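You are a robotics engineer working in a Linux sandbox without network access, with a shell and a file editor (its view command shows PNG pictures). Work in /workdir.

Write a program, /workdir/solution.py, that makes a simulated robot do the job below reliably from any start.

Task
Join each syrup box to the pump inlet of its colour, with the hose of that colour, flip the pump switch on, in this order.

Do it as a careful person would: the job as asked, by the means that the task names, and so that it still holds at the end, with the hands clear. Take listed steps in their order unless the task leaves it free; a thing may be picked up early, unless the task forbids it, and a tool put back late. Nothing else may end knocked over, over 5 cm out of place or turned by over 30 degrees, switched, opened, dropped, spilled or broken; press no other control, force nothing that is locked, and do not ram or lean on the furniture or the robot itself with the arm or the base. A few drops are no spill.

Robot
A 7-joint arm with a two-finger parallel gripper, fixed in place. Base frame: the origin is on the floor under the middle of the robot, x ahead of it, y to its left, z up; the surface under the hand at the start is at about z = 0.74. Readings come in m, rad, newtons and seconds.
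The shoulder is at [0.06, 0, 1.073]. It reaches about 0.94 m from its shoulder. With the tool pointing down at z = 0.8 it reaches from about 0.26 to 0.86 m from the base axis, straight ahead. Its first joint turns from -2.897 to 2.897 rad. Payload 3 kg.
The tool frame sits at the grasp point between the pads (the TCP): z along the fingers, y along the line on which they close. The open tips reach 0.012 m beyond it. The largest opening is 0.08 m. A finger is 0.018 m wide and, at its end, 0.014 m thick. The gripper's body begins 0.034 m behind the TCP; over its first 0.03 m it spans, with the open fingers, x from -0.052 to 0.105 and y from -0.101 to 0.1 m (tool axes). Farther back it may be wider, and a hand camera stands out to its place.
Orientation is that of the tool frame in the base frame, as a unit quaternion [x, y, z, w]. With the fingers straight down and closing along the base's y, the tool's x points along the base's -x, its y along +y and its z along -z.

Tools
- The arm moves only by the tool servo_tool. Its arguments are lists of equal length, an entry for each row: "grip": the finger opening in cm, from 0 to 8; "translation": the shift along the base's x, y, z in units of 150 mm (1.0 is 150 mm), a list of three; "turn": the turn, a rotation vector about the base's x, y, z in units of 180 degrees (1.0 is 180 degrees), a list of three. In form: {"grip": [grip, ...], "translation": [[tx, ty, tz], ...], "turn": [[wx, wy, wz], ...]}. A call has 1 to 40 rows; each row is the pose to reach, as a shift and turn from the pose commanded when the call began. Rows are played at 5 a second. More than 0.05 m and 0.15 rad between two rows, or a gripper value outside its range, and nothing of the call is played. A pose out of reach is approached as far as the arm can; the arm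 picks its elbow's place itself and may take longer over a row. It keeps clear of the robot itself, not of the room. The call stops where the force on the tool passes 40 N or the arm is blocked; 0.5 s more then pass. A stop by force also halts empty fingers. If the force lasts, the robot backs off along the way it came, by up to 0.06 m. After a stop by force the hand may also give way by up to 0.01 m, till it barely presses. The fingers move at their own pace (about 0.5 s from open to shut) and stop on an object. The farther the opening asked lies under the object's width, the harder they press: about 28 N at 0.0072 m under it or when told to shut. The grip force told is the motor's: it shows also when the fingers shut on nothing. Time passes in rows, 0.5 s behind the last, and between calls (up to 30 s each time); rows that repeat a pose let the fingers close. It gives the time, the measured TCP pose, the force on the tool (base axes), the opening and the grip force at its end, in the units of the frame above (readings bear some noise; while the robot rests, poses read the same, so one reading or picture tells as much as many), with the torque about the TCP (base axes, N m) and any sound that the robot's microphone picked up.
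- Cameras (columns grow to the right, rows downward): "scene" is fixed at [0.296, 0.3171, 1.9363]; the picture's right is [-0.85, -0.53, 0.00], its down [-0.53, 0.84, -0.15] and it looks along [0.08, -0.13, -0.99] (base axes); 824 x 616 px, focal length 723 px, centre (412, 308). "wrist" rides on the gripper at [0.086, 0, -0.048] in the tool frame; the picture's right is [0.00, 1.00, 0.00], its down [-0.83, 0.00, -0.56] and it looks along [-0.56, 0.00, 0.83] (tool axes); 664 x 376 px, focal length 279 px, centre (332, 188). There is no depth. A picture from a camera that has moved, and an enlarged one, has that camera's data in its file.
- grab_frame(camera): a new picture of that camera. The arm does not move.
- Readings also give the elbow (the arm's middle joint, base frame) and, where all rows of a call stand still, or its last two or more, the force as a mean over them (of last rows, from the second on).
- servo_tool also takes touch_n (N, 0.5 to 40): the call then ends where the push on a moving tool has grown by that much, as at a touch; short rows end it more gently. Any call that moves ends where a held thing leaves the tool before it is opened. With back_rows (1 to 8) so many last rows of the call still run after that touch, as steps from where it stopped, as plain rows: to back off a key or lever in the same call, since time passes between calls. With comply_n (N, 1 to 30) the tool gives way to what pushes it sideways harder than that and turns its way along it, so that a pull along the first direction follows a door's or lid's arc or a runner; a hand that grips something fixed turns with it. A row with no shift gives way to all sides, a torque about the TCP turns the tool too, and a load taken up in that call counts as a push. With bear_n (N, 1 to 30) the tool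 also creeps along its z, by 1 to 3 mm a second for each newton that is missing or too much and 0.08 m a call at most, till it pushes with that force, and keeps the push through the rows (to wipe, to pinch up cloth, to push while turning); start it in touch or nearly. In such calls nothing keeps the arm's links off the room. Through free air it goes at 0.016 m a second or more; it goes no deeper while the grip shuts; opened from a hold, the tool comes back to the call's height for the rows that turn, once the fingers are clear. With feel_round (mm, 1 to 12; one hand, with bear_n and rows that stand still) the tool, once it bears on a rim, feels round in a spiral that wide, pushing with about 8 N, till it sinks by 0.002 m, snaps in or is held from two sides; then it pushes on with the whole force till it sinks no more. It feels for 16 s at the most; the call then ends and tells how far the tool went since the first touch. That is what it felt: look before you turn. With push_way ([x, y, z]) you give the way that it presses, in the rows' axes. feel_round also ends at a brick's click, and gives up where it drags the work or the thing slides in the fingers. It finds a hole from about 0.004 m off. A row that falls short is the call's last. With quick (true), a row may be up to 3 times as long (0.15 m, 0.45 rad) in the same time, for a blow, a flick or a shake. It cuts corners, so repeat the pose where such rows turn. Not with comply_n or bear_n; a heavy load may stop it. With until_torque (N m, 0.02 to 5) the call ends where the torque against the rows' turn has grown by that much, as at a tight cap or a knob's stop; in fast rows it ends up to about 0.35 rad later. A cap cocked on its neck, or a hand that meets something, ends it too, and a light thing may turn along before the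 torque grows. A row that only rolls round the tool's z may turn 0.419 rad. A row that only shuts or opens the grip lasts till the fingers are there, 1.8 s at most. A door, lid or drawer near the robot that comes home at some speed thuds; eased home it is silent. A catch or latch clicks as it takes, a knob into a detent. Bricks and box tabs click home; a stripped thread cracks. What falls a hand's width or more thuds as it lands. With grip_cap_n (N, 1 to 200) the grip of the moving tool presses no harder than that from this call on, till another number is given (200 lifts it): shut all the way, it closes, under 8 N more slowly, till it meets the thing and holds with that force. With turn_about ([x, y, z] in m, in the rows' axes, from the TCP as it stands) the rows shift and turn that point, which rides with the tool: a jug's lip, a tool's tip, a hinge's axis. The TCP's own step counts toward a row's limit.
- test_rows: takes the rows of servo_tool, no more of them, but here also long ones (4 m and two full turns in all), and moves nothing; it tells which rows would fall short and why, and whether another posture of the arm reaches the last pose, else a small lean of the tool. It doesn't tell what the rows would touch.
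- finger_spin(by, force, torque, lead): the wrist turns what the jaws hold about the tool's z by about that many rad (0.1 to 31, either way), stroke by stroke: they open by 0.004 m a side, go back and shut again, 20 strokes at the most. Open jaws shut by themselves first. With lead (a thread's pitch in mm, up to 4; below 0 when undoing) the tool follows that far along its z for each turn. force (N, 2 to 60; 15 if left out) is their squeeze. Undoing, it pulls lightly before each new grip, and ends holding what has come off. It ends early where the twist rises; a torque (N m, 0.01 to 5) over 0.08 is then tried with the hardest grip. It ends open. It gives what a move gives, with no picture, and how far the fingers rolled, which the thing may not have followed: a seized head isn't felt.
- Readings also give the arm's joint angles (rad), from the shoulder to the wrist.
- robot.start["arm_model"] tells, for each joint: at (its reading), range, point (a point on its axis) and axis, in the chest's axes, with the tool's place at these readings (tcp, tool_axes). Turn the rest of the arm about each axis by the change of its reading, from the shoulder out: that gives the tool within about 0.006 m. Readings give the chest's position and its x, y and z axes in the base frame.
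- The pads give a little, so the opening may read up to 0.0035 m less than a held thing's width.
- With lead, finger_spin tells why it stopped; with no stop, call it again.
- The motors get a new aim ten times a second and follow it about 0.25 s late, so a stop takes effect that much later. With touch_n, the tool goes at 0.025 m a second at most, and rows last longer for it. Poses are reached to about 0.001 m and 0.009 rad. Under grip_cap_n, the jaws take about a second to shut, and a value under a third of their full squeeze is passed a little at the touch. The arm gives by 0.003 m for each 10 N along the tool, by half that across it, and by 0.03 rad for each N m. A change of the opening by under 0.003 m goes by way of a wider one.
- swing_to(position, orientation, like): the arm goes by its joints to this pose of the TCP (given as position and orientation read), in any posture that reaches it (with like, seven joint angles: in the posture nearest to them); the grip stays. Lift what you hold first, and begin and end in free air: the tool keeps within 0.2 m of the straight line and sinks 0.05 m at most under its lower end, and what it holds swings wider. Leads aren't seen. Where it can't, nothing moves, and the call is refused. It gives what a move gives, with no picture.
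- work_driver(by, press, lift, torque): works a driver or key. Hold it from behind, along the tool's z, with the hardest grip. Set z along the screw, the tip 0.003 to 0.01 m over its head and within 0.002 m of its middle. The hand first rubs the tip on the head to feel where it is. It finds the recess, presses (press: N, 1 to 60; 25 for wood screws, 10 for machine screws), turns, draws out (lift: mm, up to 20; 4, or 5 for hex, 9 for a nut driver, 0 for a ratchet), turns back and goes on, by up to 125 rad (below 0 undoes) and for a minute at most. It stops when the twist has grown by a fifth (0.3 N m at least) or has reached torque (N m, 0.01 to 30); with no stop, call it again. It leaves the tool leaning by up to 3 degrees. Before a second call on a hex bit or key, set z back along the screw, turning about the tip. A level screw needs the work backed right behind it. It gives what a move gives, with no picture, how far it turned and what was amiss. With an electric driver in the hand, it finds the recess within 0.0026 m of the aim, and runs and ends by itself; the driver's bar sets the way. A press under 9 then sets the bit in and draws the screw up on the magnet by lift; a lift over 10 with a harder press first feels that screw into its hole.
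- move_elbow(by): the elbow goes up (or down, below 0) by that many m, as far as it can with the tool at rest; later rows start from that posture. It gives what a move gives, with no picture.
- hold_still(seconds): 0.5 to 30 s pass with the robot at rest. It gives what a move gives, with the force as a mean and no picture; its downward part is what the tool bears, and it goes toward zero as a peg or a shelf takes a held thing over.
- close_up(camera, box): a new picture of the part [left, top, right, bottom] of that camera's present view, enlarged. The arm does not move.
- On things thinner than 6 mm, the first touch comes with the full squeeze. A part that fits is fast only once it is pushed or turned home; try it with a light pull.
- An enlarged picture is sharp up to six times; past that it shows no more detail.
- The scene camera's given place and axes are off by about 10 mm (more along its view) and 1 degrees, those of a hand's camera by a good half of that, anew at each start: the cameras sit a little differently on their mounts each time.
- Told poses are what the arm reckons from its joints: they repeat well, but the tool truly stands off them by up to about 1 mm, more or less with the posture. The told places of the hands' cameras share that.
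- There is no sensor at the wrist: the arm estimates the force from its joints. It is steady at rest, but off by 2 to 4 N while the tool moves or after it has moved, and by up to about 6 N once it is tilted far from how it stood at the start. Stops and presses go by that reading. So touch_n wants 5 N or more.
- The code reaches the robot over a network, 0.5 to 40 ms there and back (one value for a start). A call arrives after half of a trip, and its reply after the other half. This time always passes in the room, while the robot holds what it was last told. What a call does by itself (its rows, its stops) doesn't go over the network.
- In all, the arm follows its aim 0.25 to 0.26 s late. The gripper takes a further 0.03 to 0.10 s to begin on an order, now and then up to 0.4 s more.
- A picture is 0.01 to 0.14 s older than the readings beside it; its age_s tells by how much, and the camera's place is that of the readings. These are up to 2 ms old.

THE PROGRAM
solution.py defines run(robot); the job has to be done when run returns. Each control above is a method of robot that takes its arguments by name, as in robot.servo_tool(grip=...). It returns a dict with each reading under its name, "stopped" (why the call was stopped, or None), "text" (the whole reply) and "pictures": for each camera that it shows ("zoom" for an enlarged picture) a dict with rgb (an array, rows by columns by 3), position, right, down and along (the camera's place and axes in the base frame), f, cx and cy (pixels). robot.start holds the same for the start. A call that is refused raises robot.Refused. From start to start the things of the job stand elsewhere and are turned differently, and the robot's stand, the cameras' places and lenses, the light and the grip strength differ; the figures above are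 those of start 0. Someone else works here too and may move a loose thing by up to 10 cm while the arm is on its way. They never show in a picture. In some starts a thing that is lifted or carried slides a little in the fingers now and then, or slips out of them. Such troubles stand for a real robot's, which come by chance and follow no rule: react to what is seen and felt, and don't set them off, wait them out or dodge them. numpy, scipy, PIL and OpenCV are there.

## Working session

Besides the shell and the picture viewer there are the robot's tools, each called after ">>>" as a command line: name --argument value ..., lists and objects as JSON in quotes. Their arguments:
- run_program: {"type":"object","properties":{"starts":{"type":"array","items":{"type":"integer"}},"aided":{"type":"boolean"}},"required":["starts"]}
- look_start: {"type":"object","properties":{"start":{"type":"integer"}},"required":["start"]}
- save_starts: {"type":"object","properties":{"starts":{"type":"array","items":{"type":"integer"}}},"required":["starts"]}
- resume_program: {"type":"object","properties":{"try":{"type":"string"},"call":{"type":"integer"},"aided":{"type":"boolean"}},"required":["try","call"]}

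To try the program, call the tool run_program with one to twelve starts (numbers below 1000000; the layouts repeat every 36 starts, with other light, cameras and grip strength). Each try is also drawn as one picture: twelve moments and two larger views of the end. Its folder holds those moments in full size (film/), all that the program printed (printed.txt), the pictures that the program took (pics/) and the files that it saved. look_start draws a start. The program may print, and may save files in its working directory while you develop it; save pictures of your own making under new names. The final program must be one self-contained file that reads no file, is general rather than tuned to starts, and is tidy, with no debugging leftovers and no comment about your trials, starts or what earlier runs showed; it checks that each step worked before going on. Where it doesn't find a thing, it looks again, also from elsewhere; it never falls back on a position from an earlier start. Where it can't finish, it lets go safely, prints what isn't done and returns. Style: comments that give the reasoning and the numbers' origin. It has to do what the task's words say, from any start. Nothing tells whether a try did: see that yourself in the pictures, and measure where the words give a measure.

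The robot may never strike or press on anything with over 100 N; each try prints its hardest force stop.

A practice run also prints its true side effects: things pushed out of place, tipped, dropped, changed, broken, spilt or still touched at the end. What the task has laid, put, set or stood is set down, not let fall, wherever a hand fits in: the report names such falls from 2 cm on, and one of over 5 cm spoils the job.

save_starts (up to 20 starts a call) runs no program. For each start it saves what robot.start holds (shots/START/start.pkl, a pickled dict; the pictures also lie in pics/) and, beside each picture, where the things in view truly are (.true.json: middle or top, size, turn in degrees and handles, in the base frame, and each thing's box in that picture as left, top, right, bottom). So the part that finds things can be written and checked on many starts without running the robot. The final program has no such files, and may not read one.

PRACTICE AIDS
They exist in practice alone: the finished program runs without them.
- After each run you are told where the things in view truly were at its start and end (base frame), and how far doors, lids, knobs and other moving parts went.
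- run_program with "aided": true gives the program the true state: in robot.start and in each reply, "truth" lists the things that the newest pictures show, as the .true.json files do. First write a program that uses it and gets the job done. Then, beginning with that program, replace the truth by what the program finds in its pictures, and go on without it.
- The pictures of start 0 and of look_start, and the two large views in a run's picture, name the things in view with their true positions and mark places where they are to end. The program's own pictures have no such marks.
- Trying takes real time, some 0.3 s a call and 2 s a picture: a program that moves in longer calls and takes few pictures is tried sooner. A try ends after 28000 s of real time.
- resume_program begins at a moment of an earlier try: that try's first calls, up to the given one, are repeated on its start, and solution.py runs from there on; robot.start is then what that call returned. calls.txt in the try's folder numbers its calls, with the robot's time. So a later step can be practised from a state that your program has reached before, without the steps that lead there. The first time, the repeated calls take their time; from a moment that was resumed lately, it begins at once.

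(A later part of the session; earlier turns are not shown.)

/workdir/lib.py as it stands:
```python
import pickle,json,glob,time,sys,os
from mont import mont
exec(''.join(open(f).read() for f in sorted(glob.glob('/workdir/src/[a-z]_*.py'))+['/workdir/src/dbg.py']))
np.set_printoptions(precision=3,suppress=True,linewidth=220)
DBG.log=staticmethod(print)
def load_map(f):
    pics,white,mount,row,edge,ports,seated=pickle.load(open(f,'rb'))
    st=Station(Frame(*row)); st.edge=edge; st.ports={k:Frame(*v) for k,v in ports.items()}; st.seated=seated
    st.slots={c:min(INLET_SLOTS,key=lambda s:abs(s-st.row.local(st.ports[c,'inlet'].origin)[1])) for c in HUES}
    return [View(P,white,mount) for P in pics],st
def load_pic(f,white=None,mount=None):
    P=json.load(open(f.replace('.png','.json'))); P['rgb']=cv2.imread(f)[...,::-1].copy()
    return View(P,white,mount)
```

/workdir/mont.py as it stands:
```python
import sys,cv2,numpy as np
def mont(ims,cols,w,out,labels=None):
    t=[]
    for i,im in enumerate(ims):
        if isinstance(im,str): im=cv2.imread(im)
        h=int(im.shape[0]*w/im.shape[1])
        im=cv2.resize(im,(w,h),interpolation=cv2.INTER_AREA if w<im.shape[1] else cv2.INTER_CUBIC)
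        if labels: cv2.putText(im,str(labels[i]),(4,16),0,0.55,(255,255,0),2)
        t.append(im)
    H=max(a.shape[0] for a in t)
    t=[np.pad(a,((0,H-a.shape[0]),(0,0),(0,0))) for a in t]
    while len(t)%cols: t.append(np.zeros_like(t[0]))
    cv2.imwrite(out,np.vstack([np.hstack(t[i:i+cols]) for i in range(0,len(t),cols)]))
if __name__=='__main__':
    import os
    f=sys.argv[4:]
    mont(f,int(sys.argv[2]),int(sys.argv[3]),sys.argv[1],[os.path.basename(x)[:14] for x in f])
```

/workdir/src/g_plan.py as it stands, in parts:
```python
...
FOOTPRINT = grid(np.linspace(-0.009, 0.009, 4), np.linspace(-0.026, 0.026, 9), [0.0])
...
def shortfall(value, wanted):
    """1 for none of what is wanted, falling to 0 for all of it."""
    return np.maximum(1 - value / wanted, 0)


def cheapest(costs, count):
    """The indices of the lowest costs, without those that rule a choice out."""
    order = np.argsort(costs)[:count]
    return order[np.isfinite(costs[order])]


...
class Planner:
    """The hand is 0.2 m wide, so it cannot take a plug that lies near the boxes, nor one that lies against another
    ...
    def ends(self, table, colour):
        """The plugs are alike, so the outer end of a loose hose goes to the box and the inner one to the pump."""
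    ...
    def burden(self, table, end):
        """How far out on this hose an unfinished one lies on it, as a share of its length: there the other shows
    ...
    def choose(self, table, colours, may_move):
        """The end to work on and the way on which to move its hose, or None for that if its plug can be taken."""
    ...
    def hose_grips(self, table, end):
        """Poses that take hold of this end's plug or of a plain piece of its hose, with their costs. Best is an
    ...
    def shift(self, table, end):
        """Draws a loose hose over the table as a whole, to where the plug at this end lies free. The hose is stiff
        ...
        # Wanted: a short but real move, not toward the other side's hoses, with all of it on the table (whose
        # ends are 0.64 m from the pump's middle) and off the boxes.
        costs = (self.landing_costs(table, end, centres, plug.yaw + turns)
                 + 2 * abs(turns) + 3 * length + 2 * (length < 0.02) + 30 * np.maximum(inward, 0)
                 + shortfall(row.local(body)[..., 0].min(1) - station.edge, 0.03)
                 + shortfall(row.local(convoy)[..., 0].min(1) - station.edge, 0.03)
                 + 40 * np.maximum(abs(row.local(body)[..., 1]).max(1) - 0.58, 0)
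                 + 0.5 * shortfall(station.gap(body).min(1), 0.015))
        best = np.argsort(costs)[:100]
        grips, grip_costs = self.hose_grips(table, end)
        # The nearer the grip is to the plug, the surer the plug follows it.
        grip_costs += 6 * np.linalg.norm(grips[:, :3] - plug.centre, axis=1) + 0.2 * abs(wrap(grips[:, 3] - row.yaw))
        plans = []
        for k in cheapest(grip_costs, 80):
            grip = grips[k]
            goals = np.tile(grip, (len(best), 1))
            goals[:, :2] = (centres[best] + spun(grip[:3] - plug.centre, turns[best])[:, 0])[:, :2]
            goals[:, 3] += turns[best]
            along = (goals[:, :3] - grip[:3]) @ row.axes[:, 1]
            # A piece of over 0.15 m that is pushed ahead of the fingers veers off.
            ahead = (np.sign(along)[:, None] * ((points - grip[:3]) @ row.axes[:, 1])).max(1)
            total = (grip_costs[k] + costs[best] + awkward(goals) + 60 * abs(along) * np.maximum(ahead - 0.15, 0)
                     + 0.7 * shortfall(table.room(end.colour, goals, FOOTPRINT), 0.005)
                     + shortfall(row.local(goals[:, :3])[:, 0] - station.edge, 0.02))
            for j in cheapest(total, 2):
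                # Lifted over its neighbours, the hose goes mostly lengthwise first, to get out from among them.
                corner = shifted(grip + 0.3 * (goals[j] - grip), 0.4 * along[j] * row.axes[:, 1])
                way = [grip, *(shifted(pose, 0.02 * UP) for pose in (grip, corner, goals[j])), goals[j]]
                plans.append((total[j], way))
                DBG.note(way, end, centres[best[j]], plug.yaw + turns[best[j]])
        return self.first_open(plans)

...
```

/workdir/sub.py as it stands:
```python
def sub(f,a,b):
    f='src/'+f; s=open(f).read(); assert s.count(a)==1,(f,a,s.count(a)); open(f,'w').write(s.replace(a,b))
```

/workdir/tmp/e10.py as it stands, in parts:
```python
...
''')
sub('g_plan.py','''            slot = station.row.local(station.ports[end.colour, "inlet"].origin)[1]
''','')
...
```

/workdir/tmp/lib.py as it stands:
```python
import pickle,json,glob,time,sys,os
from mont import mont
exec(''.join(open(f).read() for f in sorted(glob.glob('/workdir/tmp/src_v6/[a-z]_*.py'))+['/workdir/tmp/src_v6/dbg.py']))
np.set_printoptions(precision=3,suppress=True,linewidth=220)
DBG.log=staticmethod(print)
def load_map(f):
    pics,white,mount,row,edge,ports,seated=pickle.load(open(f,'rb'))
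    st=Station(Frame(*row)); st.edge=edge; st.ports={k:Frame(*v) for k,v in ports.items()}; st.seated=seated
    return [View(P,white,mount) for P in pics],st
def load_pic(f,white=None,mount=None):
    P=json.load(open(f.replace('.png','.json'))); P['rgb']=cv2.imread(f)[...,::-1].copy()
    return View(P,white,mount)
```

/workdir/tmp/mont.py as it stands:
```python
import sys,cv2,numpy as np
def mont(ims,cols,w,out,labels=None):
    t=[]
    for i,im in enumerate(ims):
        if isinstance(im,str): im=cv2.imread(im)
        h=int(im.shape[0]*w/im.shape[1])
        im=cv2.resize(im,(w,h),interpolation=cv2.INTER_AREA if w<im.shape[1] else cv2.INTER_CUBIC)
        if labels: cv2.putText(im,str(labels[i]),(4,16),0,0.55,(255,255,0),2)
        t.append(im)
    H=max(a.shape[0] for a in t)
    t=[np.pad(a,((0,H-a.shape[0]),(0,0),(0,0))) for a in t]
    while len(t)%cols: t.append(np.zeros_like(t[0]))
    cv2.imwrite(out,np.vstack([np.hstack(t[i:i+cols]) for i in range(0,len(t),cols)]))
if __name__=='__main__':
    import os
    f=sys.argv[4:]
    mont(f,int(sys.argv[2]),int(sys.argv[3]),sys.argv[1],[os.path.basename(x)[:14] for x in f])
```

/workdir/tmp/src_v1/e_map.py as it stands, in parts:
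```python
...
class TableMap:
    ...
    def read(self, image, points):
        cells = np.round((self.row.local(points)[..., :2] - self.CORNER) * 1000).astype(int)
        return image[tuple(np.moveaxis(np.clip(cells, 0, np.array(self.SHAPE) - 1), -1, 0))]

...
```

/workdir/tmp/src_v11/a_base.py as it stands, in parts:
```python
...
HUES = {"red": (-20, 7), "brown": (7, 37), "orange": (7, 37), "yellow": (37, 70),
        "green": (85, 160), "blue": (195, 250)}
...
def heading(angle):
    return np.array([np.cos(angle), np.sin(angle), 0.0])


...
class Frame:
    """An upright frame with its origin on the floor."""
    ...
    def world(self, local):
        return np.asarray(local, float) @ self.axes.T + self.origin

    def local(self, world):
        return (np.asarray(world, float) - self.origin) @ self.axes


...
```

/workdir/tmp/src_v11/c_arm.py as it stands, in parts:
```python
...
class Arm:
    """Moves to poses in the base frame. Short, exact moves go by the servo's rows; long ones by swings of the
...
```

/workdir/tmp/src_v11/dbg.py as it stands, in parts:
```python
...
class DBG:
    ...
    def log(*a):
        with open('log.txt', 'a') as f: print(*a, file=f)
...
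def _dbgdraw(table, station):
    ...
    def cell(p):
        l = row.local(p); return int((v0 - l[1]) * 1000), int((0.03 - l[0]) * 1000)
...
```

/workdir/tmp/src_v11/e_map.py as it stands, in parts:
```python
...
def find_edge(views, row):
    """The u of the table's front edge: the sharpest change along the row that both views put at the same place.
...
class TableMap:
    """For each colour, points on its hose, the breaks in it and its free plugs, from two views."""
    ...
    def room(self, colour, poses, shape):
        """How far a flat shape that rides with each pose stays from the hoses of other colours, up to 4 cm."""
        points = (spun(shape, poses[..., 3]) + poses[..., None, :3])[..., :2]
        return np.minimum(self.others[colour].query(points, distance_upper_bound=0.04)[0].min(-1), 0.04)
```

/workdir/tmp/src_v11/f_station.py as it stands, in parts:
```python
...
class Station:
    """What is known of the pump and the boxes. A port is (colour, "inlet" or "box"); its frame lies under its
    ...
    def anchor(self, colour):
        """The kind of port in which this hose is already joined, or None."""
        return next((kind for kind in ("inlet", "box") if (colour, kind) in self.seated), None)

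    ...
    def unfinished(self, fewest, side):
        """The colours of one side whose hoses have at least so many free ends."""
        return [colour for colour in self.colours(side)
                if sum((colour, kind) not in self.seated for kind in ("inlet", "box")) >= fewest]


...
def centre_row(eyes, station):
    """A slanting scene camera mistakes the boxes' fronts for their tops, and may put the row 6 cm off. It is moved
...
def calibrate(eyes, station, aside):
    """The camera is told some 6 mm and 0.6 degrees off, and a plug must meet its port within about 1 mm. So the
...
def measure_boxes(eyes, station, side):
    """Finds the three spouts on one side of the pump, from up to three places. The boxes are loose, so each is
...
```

View /workdir/runs/045_start122/film.png

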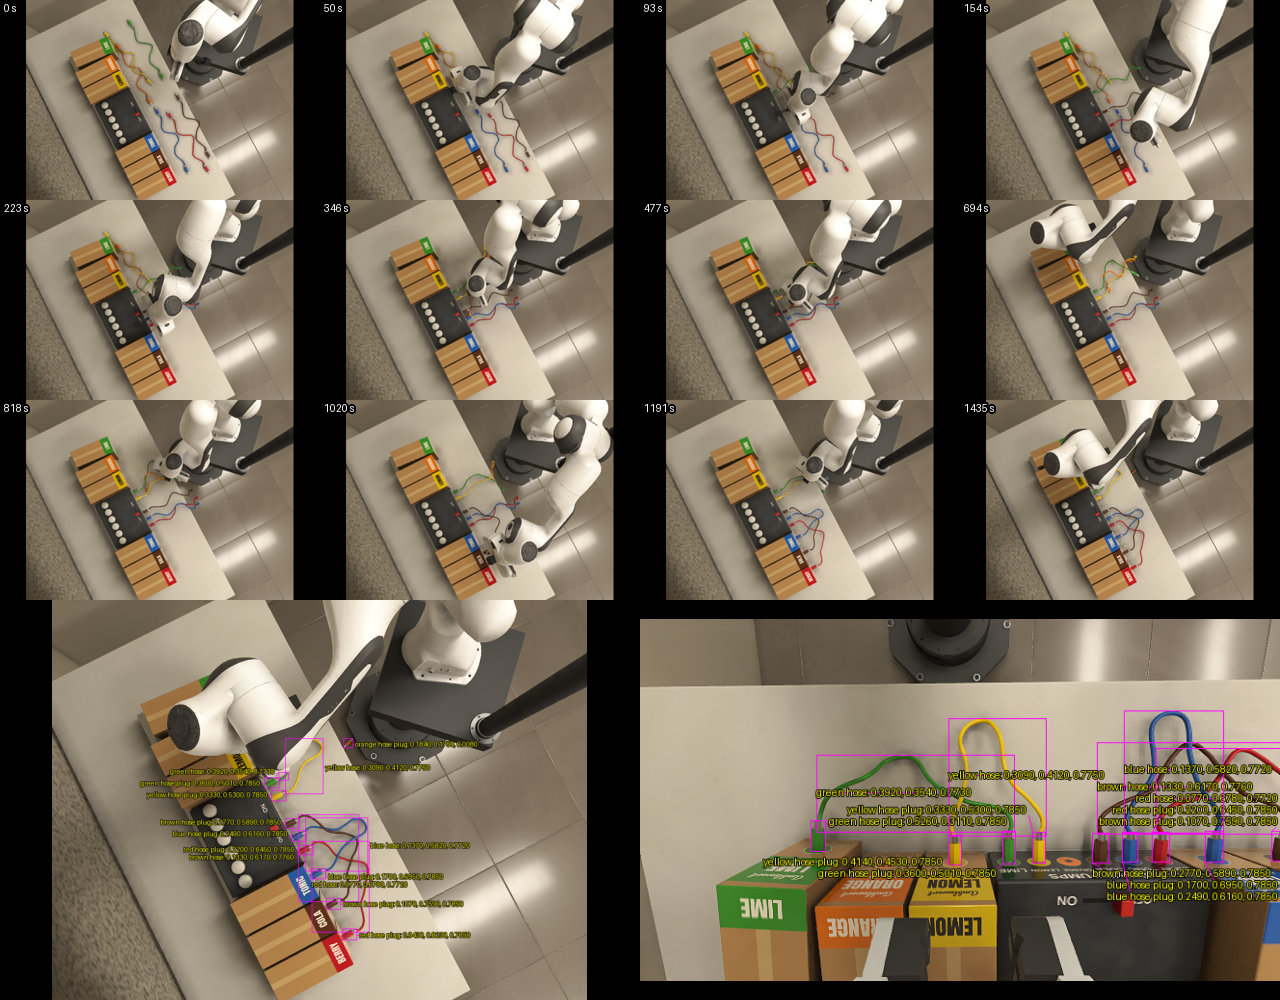

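```bash
cd /workdir && python3 - <<'E'
import cv2,glob,re,numpy as np
from mont import mont
ims=[]
for k in (26,198,229,248,264,285,304,325,341,370,400,427,460,472,489,501,533,561,591,607):
    im=cv2.imread('runs/045_start122/pics/%03d_wrist.png'%k)[20:300,100:600].copy(); cv2.putText(im,str(k),(5,30),0,1,(0,0,255),2); ims.append(im)
mont(ims,4,480,'tmp/m.png')
E
```

```text
(no output)
```

View /workdir/tmp/m.png

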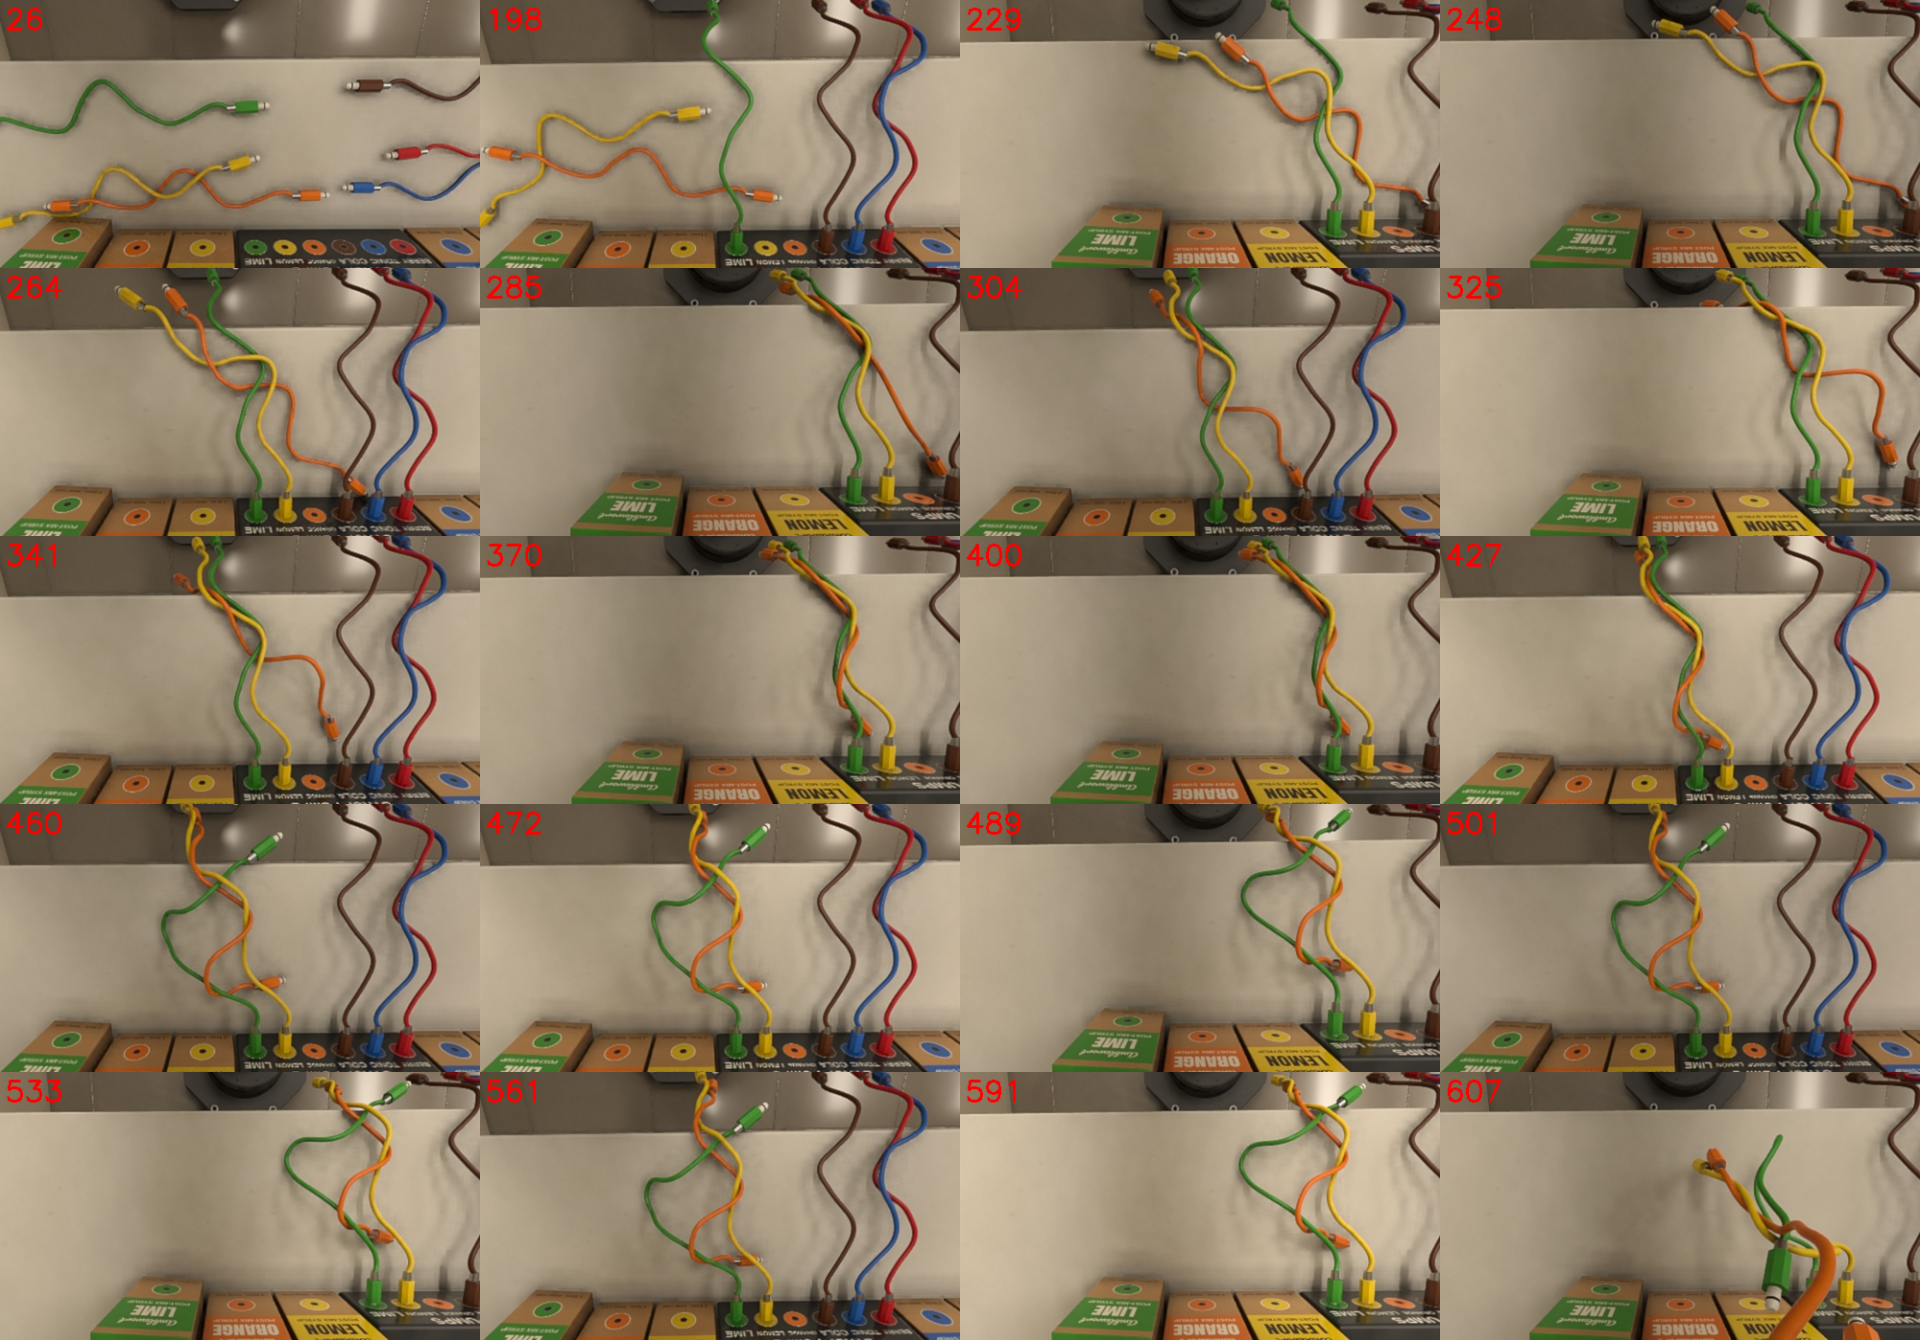

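```bash
cd /workdir && ls runs/045_start122/pics | grep png | head -16 | tr '\n' ' '; cat > t_122.py <<'E'
from lib import *
from lib import _dbgdraw
import re
D='runs/045_start122/pics/'
class R: start=pickle.load(open('shots/14/start.pkl','rb'))
arm=Arm(R)
class FE:
    def __init__(s):
        s.z=[f for f in sorted(glob.glob(D+'*_zoom.png'))]; s.white=None; s.mount=np.zeros(6)
        class A: go_near=staticmethod(lambda p:None); aim=np.zeros(6)
        s.arm=A
    def look(s): return load_pic(D+'006_wrist.png',s.white,s.mount)
    def look_at(s,*a): return load_pic(s.z.pop(0),s.white,s.mount)
if not os.path.exists('tmp/st122.pkl'):
    e=FE(); c=np.array([0.29,0.574])+0.015*heading(np.pi/4)[:2]
    st=Station(Frame(c,np.pi/4)); centre_row(e,st); calibrate(e,st,0); measure_boxes(e,st,1); measure_boxes(e,st,-1)
    vs=[load_pic(D+'%03d_wrist.png'%k,e.white,e.mount) for k in (24,26)]; st.edge=find_edge(vs,st.row)
    pickle.dump((st,e.white,e.mount),open('tmp/st122.pkl','wb'))
st,white,mount=pickle.load(open('tmp/st122.pkl','rb'))
def state(a,b,seated):
    st.seated=set(seated)
    views=[load_pic(D+'%03d_wrist.png'%k,white,mount) for k in (a,b)]
    T=TableMap(views,st); P=Planner(arm,st); DBG.pair=_dbgdraw(T,st); DBG.last='tmp/x.png'
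    return T,P
inl={(c,'inlet') for c in HUES}; o={('orange','inlet')}; y={('yellow','inlet')}
if __name__=='__main__':
    ims=[]
    for a,b,s in ((177,179,inl-o-y),(196,198,inl-o-y),(227,229,inl-o),(245,248,inl-o),(264,266,inl-o),(283,285,inl-o),(304,306,inl-o),(323,325,inl-o),(341,343,inl-o)):
        T,P=state(a,b,s); print(a,b)
        for c in st.unfinished(2,-1):
            for e in P.ends(T,c): print('   ',e.port,e.seen,np.round(st.row.local(e.plug.centre)*1e3),'burden %.2f'%P.burden(T,e))
        e,way=P.choose(T,st.unfinished(2,-1),True); print('  ->',e and e.port,way is not None)
        ims.append(DBG.pair[0])
    mont(ims,3,640,'tmp/m.png')
E
python3 t_122.py
```

```text
000_scene.png 000_wrist.png 004_zoom.png 006_wrist.png 007_zoom.png 009_zoom.png 012_zoom.png 015_zoom.png 019_zoom.png 021_zoom.png 024_wrist.png 026_wrist.png 028_zoom.png 032_zoom.png 034_zoom.png 043_zoom.png centre {'yellow': [6.0, -60.0], 'orange': [4.0, -18.0], 'brown': [4.0, 24.0], 'red': [4.0, 108.0], 'green': [6.0, -103.0], 'blue': [4.0, 66.0]}
cal 24 [-3.3 -2.2 11.6] [ 0.37 -0.19  0.62] [0.301 0.582 0.784] 0.05890544514735099
box blue 60 [-0.001  0.172] yaw 0.5 med 0.10
box red 60 [-0.001  0.352] yaw -0.4 med 0.10
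box brown 60 [-0.001  0.262] yaw -0.0 med 0.15
box yellow 60 [ 0.    -0.172] yaw -0.4 med 0.09
box orange 60 [ 0.    -0.262] yaw 0.0 med 0.13
box green 60 [-0.021 -0.353] yaw -3.2 med 0.13
177 179
    ('yellow', 'box') True [ -19. -461.  749.] burden 1.02
    ('yellow', 'inlet') True [-109. -126.  757.] burden 0.53
    ('orange', 'box') True [ -44. -375.  749.] burden 0.87
    ('orange', 'inlet') True [-60. -21. 748.] burden 1.08
pick? ('yellow', 'box') [ -19. -461.  749.] yaw -71 facing -51  clear -0.040 beside 0.040 0
pick? ('yellow', 'inlet') [-109. -126.  757.] yaw 110 facing 98  clear -0.010 beside 0.000 0
pick? ('orange', 'box') [ -44. -375.  749.] yaw -88 facing -75  clear -0.043 beside 0.000 0
pick? ('orange', 'inlet') [-60. -21. 748.] yaw 88 facing 67  clear -0.040 beside 0.012 0
shift? ('yellow', 'inlet') seen cost 2.3 plug [-109. -126.] 110 to [-180. -166.] 110 grip [ -81. -319.] -13 0 z13 to [-151. -359.] -13
shift? ('orange', 'inlet') seen cost 3.3 plug [-60. -21.] 88 to [-150. -201.] 88 grip [ -69. -165.] 35 25 z16 to [-159. -345.] 35
  -> ('yellow', 'inlet') True
196 198
    ('yellow', 'box') True [ -28. -465.  748.] burden 0.93
    ('yellow', 'inlet') True [-178. -159.  749.] burden 0.51
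    ('orange', 'box') True [-128. -411.  747.] burden 0.20
    ('orange', 'inlet') True [-59. -58. 749.] burden 1.23
pick? ('yellow', 'box') [ -28. -465.  748.] yaw -49 facing -27  clear -0.035 beside 0.040 0
pick? ('yellow', 'inlet') [-178. -159.  749.] yaw 99 facing 89  clear 0.041 beside 0.035 0
pick? ('orange', 'box') [-128. -411.  747.] yaw -103 facing -84  clear -0.010 beside 0.019 0
pick? ('orange', 'inlet') [-59. -58. 749.] yaw 83 facing 65  clear -0.039 beside 0.002 0
  -> ('yellow', 'inlet') False
227 229
    ('orange', 'box') True [-225. -222.  748.] burden 0.90
    ('orange', 'inlet') False [-12.  72. 744.] burden 0.87
pick? ('orange', 'box') [-225. -222.  748.] yaw -129 facing -134  clear 0.077 beside 0.001 0
shift? ('orange', 'inlet') GUESS cost 6.3 plug [-12.  72.] 54 to [-130. -128.] 79 grip [-109.  -53.] -4 0 z13 to [-165. -282.] 21
  -> ('orange', 'inlet') True
245 248
    ('orange', 'box') False [-255. -207.  744.] burden 0.81
    ('orange', 'inlet') False [-14.  68. 748.] burden 0.57
shift? ('orange', 'inlet') GUESS cost 6.3 plug [-14.  68.] 49 to [-180.  -32.] 99 grip [-112.  -52.] -5 0 z13 to [-151. -184.] 45
  -> ('orange', 'inlet') True
264 266
    ('orange', 'box') False [-249. -202.  754.] burden 0.84
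    ('orange', 'inlet') False [-15.  56. 744.] burden 0.55
shift? ('orange', 'inlet') GUESS cost 6.4 plug [-15.  56.] 48 to [-160. -144.] 98 grip [-124.  -54.] -7 0 z13 to [-145. -297.] 43
  -> ('orange', 'inlet') True
283 285
    ('orange', 'box') False [-263. -156.  744.] burden 0.71
    ('orange', 'inlet') True [-27.  30. 749.] burden 0.33
pick? ('orange', 'inlet') [-27.  30. 749.] yaw 57 facing 32  clear -0.043 beside 0.001 0
shift? ('orange', 'inlet') seen cost 4.3 plug [-27.  30.] 57 to [-160. -170.] 107 grip [-124.  -60.] 9 0 z38 to [-153. -302.] 59
  -> ('orange', 'inlet') True
304 306
    ('orange', 'box') False [-270. -163.  744.] burden 1.09
    ('orange', 'inlet') True [-35.  21. 749.] burden 0.44
pick? ('orange', 'inlet') [-35.  21. 749.] yaw 35 facing 9  clear -0.017 beside 0.001 0
shift? ('orange', 'inlet') seen cost 3.6 plug [-35.  21.] 35 to [-140. -179.] 85 grip [-96. -16.] 14 0 z18 to [-151. -250.] 64
  -> ('orange', 'inlet') True
323 325
    ('orange', 'box') False [-259. -193.  760.] burden 1.03
    ('orange', 'inlet') True [-51.  18. 748.] burden 0.50
pick? ('orange', 'inlet') [-51.  18. 748.] yaw 34 facing 8  clear 0.001 beside 0.000 0
shift? ('orange', 'inlet') seen cost 3.5 plug [-51.  18.] 34 to [-110. -182.] 59 grip [-102.  -15.] 16 0 z22 to [-143. -234.] 41
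  -> ('orange', 'inlet') True
341 343
    ('orange', 'box') False [-271. -203.  764.] burden 0.96
    ('orange', 'inlet') True [-62.  10. 748.] burden 0.46
pick? ('orange', 'inlet') [-62.  10. 748.] yaw 26 facing 1  clear 0.003 beside 0.000 0
shift? ('orange', 'inlet') seen cost 3.0 plug [-62.  10.] 26 to [-110. -190.] 51 grip [-108.  -18.] 21 0 z22 to [-140. -234.] 46
  -> ('orange', 'inlet') True
```

View /workdir/tmp/m.png

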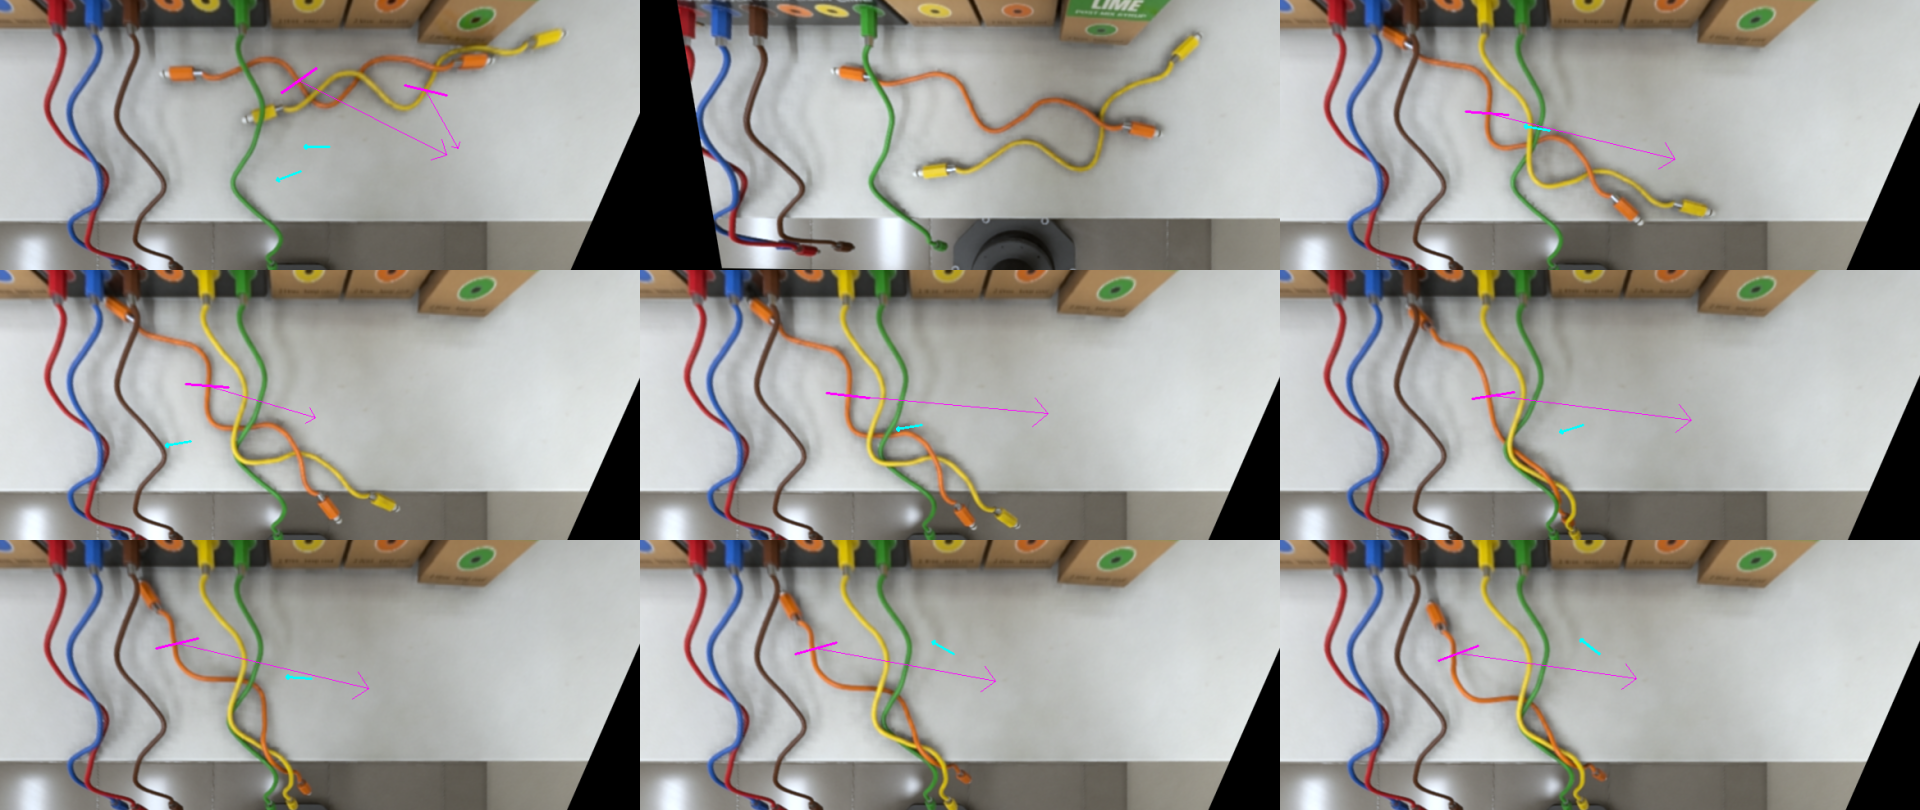

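```bash
cd /workdir && cp -r src tmp/src_v12 && python3 - <<'E'
from sub import sub
sub('g_plan.py','''        best = np.argsort(costs)[:100]
        grips, grip_costs = self.hose_grips(table, end)
''','''        grips, grip_costs = self.hose_grips(table, end)
''')
sub('g_plan.py','''        plans = []
        for k in cheapest(grip_costs, 80):
''','''        joined = cKDTree(np.vstack([np.zeros((0, 3)), *(table.hoses[c] for c in HUES if station.anchor(c))])[:, :2])

        def barred(starts, goals):
            """A cost for ways across a joined hose: a plug slides under its arch, but the fingers do not."""
            line = np.linspace(starts[..., :2], goals[..., :2], 20)[2:]
            return 4 * np.isfinite(joined.query(line, distance_upper_bound=0.006)[0].min(0))

        # Beside the best of all, goals on this side of such a hose are tried, and grips on its far side.
        best = np.union1d(cheapest(costs, 100), cheapest(costs + barred(plug.centre, centres), 60))
        pulls = barred(grips, grips[:, :3] + centres[costs.argmin()] - plug.centre)
        plans = []
        for k in np.union1d(cheapest(grip_costs, 80), cheapest(grip_costs + pulls, 40)):
''')
sub('g_plan.py','''                     + 0.7 * shortfall(table.room(end.colour, goals, FOOTPRINT), 0.005)
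''','''                     + 0.7 * shortfall(table.room(end.colour, goals, FOOTPRINT), 0.005) + barred(grip, goals)
''')
E
time python3 t_122.py | grep -v '^    (\|pick'
```

```text
177 179
shift? ('yellow', 'inlet') seen cost 2.3 plug [-109. -126.] 110 to [-180. -166.] 110 grip [ -81. -319.] -13 0 z13 to [-151. -359.] -13
shift? ('orange', 'inlet') seen cost 3.3 plug [-60. -21.] 88 to [-150. -201.] 88 grip [ -69. -165.] 35 25 z16 to [-159. -345.] 35
  -> ('yellow', 'inlet') True
196 198
  -> ('yellow', 'inlet') False
227 229
shift? ('orange', 'inlet') GUESS cost 6.7 plug [-12.  72.] 54 to [-130.  -28.] 79 grip [-155. -161.] 42 0 z13 to [-160. -300.] 67
  -> ('orange', 'inlet') True
245 248
shift? ('orange', 'inlet') GUESS cost 7.3 plug [-14.  68.] 49 to [-190.  128.] 99 grip [-112.  -52.] -5 0 z13 to [-161.  -24.] 45
  -> ('orange', 'inlet') True
264 266
shift? ('orange', 'inlet') GUESS cost 8.1 plug [-15.  56.] 48 to [-190.  116.] 98 grip [-124.  -54.] -7 0 z13 to [-175.  -37.] 43
  -> ('orange', 'inlet') True
283 285
shift? ('orange', 'inlet') seen cost 7.1 plug [-27.  30.] 57 to [-180. -170.] 107 grip [-171.  -67.] 25 0 z13 to [-198. -342.] 75
  -> ('orange', 'inlet') True
304 306
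shift? ('orange', 'inlet') seen cost 4.4 plug [-35.  21.] 35 to [-140. -179.] 85 grip [-188. -122.] 0 0 z13 to [-129. -388.] 50
  -> ('orange', 'inlet') True
323 325
shift? ('orange', 'inlet') seen cost 6.1 plug [-51.  18.] 34 to [-110.  -22.] 59 grip [-91. -12.] 0 0 z16 to [-134.  -67.] 25
  -> ('orange', 'inlet') True
341 343
shift? ('orange', 'inlet') seen cost 5.3 plug [-62.  10.] 26 to [-170.  -30.] 76 grip [-95. -10.] 13 25 z16 to [-175.  -68.] 63
  -> ('orange', 'inlet') True
real	0m15.122s
user	0m17.614s
sys	0m0.536s
```

View /workdir/tmp/m.png

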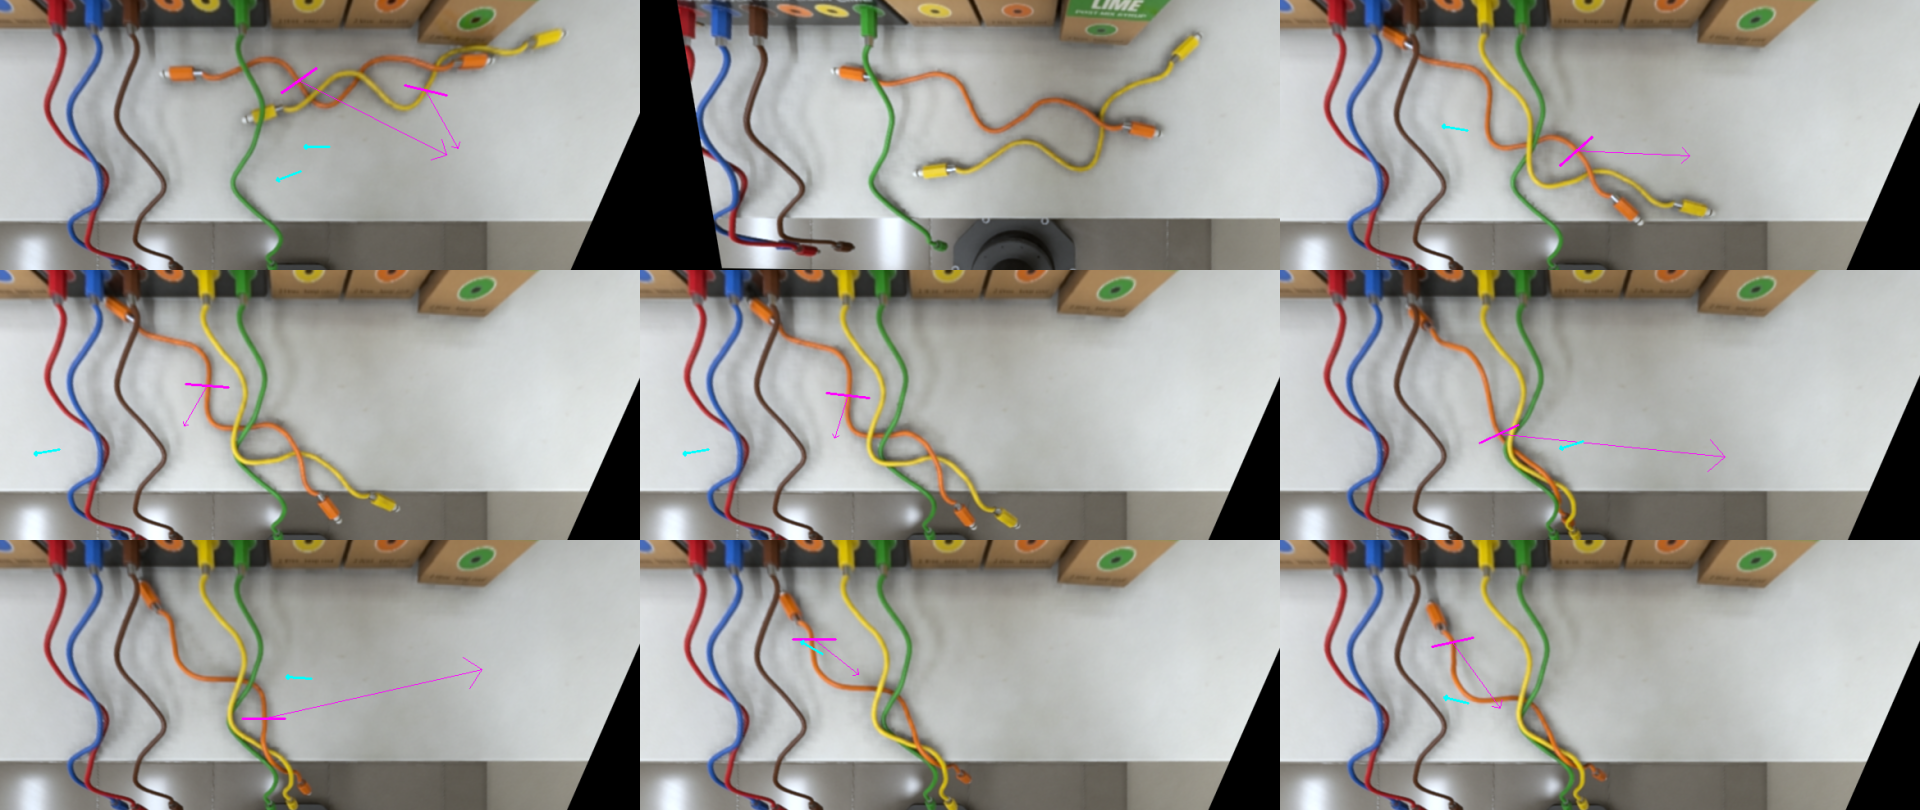

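```bash
cd /workdir && python3 - <<'E'
from sub import sub
sub('g_plan.py','''np.linspace(starts[..., :2], goals[..., :2], 20)[2:]''','''np.linspace(starts[..., :2], goals[..., :2], 25)''')
E
cat > t_bar.py <<'E'
from lib import *
from lib import _dbgdraw
import re
DBG.log=staticmethod(lambda *a:None)
for d in sys.argv[1:]:
    L=open(d+'/log.txt').read().split('MAP m')[1:]
    class R: start=pickle.load(open('shots/%d/start.pkl'%(int(re.search(r'start(\d+)',d).group(1))%36),'rb'))
    for blk in L:
        n=blk[:3]; m=re.search(r"\nMOVE \('(\w+)', '(\w+)'\)",blk)
        if not m: continue
        s=re.search(r"shift\? \('%s', '%s'\).*grip \[\s*(\S+)\s+(\S+?)\s*\].* to \[\s*(\S+)\s+(\S+?)\s*\]"%m.groups(),blk)
        if not s: continue
        views,st=load_map('%s/d%s_map.pkl'%(d,n)); g=[float(x)/1e3 for x in s.groups()]
        a,b=st.row.world([g[0],g[1],0]),st.row.world([g[2],g[3],0])
        if not st.seated: print(d,n,'free'); continue
        T=TableMap(views,st); j=cKDTree(np.vstack([T.hoses[c] for c in HUES if st.anchor(c)])[:,:2])
        bar=j.query(np.linspace(a[:2],b[:2],25))[0].min()<0.006
        out=re.findall(r'GIVE|TROUBLE.*|HOOKED',blk)
        print(d,n,'BAR' if bar else 'free',m.groups(),out)
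        if bar:
            P=Planner(Arm(R),st); DBG.pair=_dbgdraw(T,st); DBG.last='tmp/bar_%s_%s.png'%(d[5:],n)
            cv2.arrowedLine(DBG.pair[0],DBG.cell(a),DBG.cell(b),(0,0,0),1)
            for e in P.ends(T,m.group(1)):
                if e.kind==m.group(2): P.shift(T,e)
E
rm -f tmp/bar_*; time (ls -d runs/03[5-9]_*/ runs/043_*/ | sed 's,/$,,' | while read d; do [ -f $d/log.txt ] && echo $d; done | timeout 150 xargs -n 4 -P 2 python3 t_bar.py > tmp/bar.txt 2>&1); grep -c free tmp/bar.txt; grep free tmp/bar.txt | grep -c "GIVE\|TROUBLE"; grep -v free tmp/bar.txt | cut -c1-150
python3 -c "
import glob,cv2
from mont import mont
mont([cv2.imread(f)[:,:780] for f in sorted(glob.glob('tmp/bar_*.png'))][:15],3,600,'tmp/m.png')"
```

```text
140
0
runs/035_start57 012 BAR ('red', 'inlet') []
runs/035_start57 111 BAR ('brown', 'inlet') []
runs/035_start81 016 BAR ('blue', 'inlet') []
runs/039_start60 041 BAR ('yellow', 'inlet') []
runs/039_start61 028 BAR ('orange', 'inlet') []
runs/039_start62 029 BAR ('orange', 'inlet') []
runs/039_start64 016 BAR ('red', 'inlet') []
runs/039_start64 029 BAR ('orange', 'inlet') []
runs/039_start71 020 BAR ('yellow', 'inlet') []
runs/043_start100 008 BAR ('red', 'inlet') []
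runs/043_start100 013 BAR ('orange', 'inlet') []
runs/043_start106 013 BAR ('orange', 'inlet') []
real	0m57.901s
user	1m48.563s
sys	0m4.270s
```

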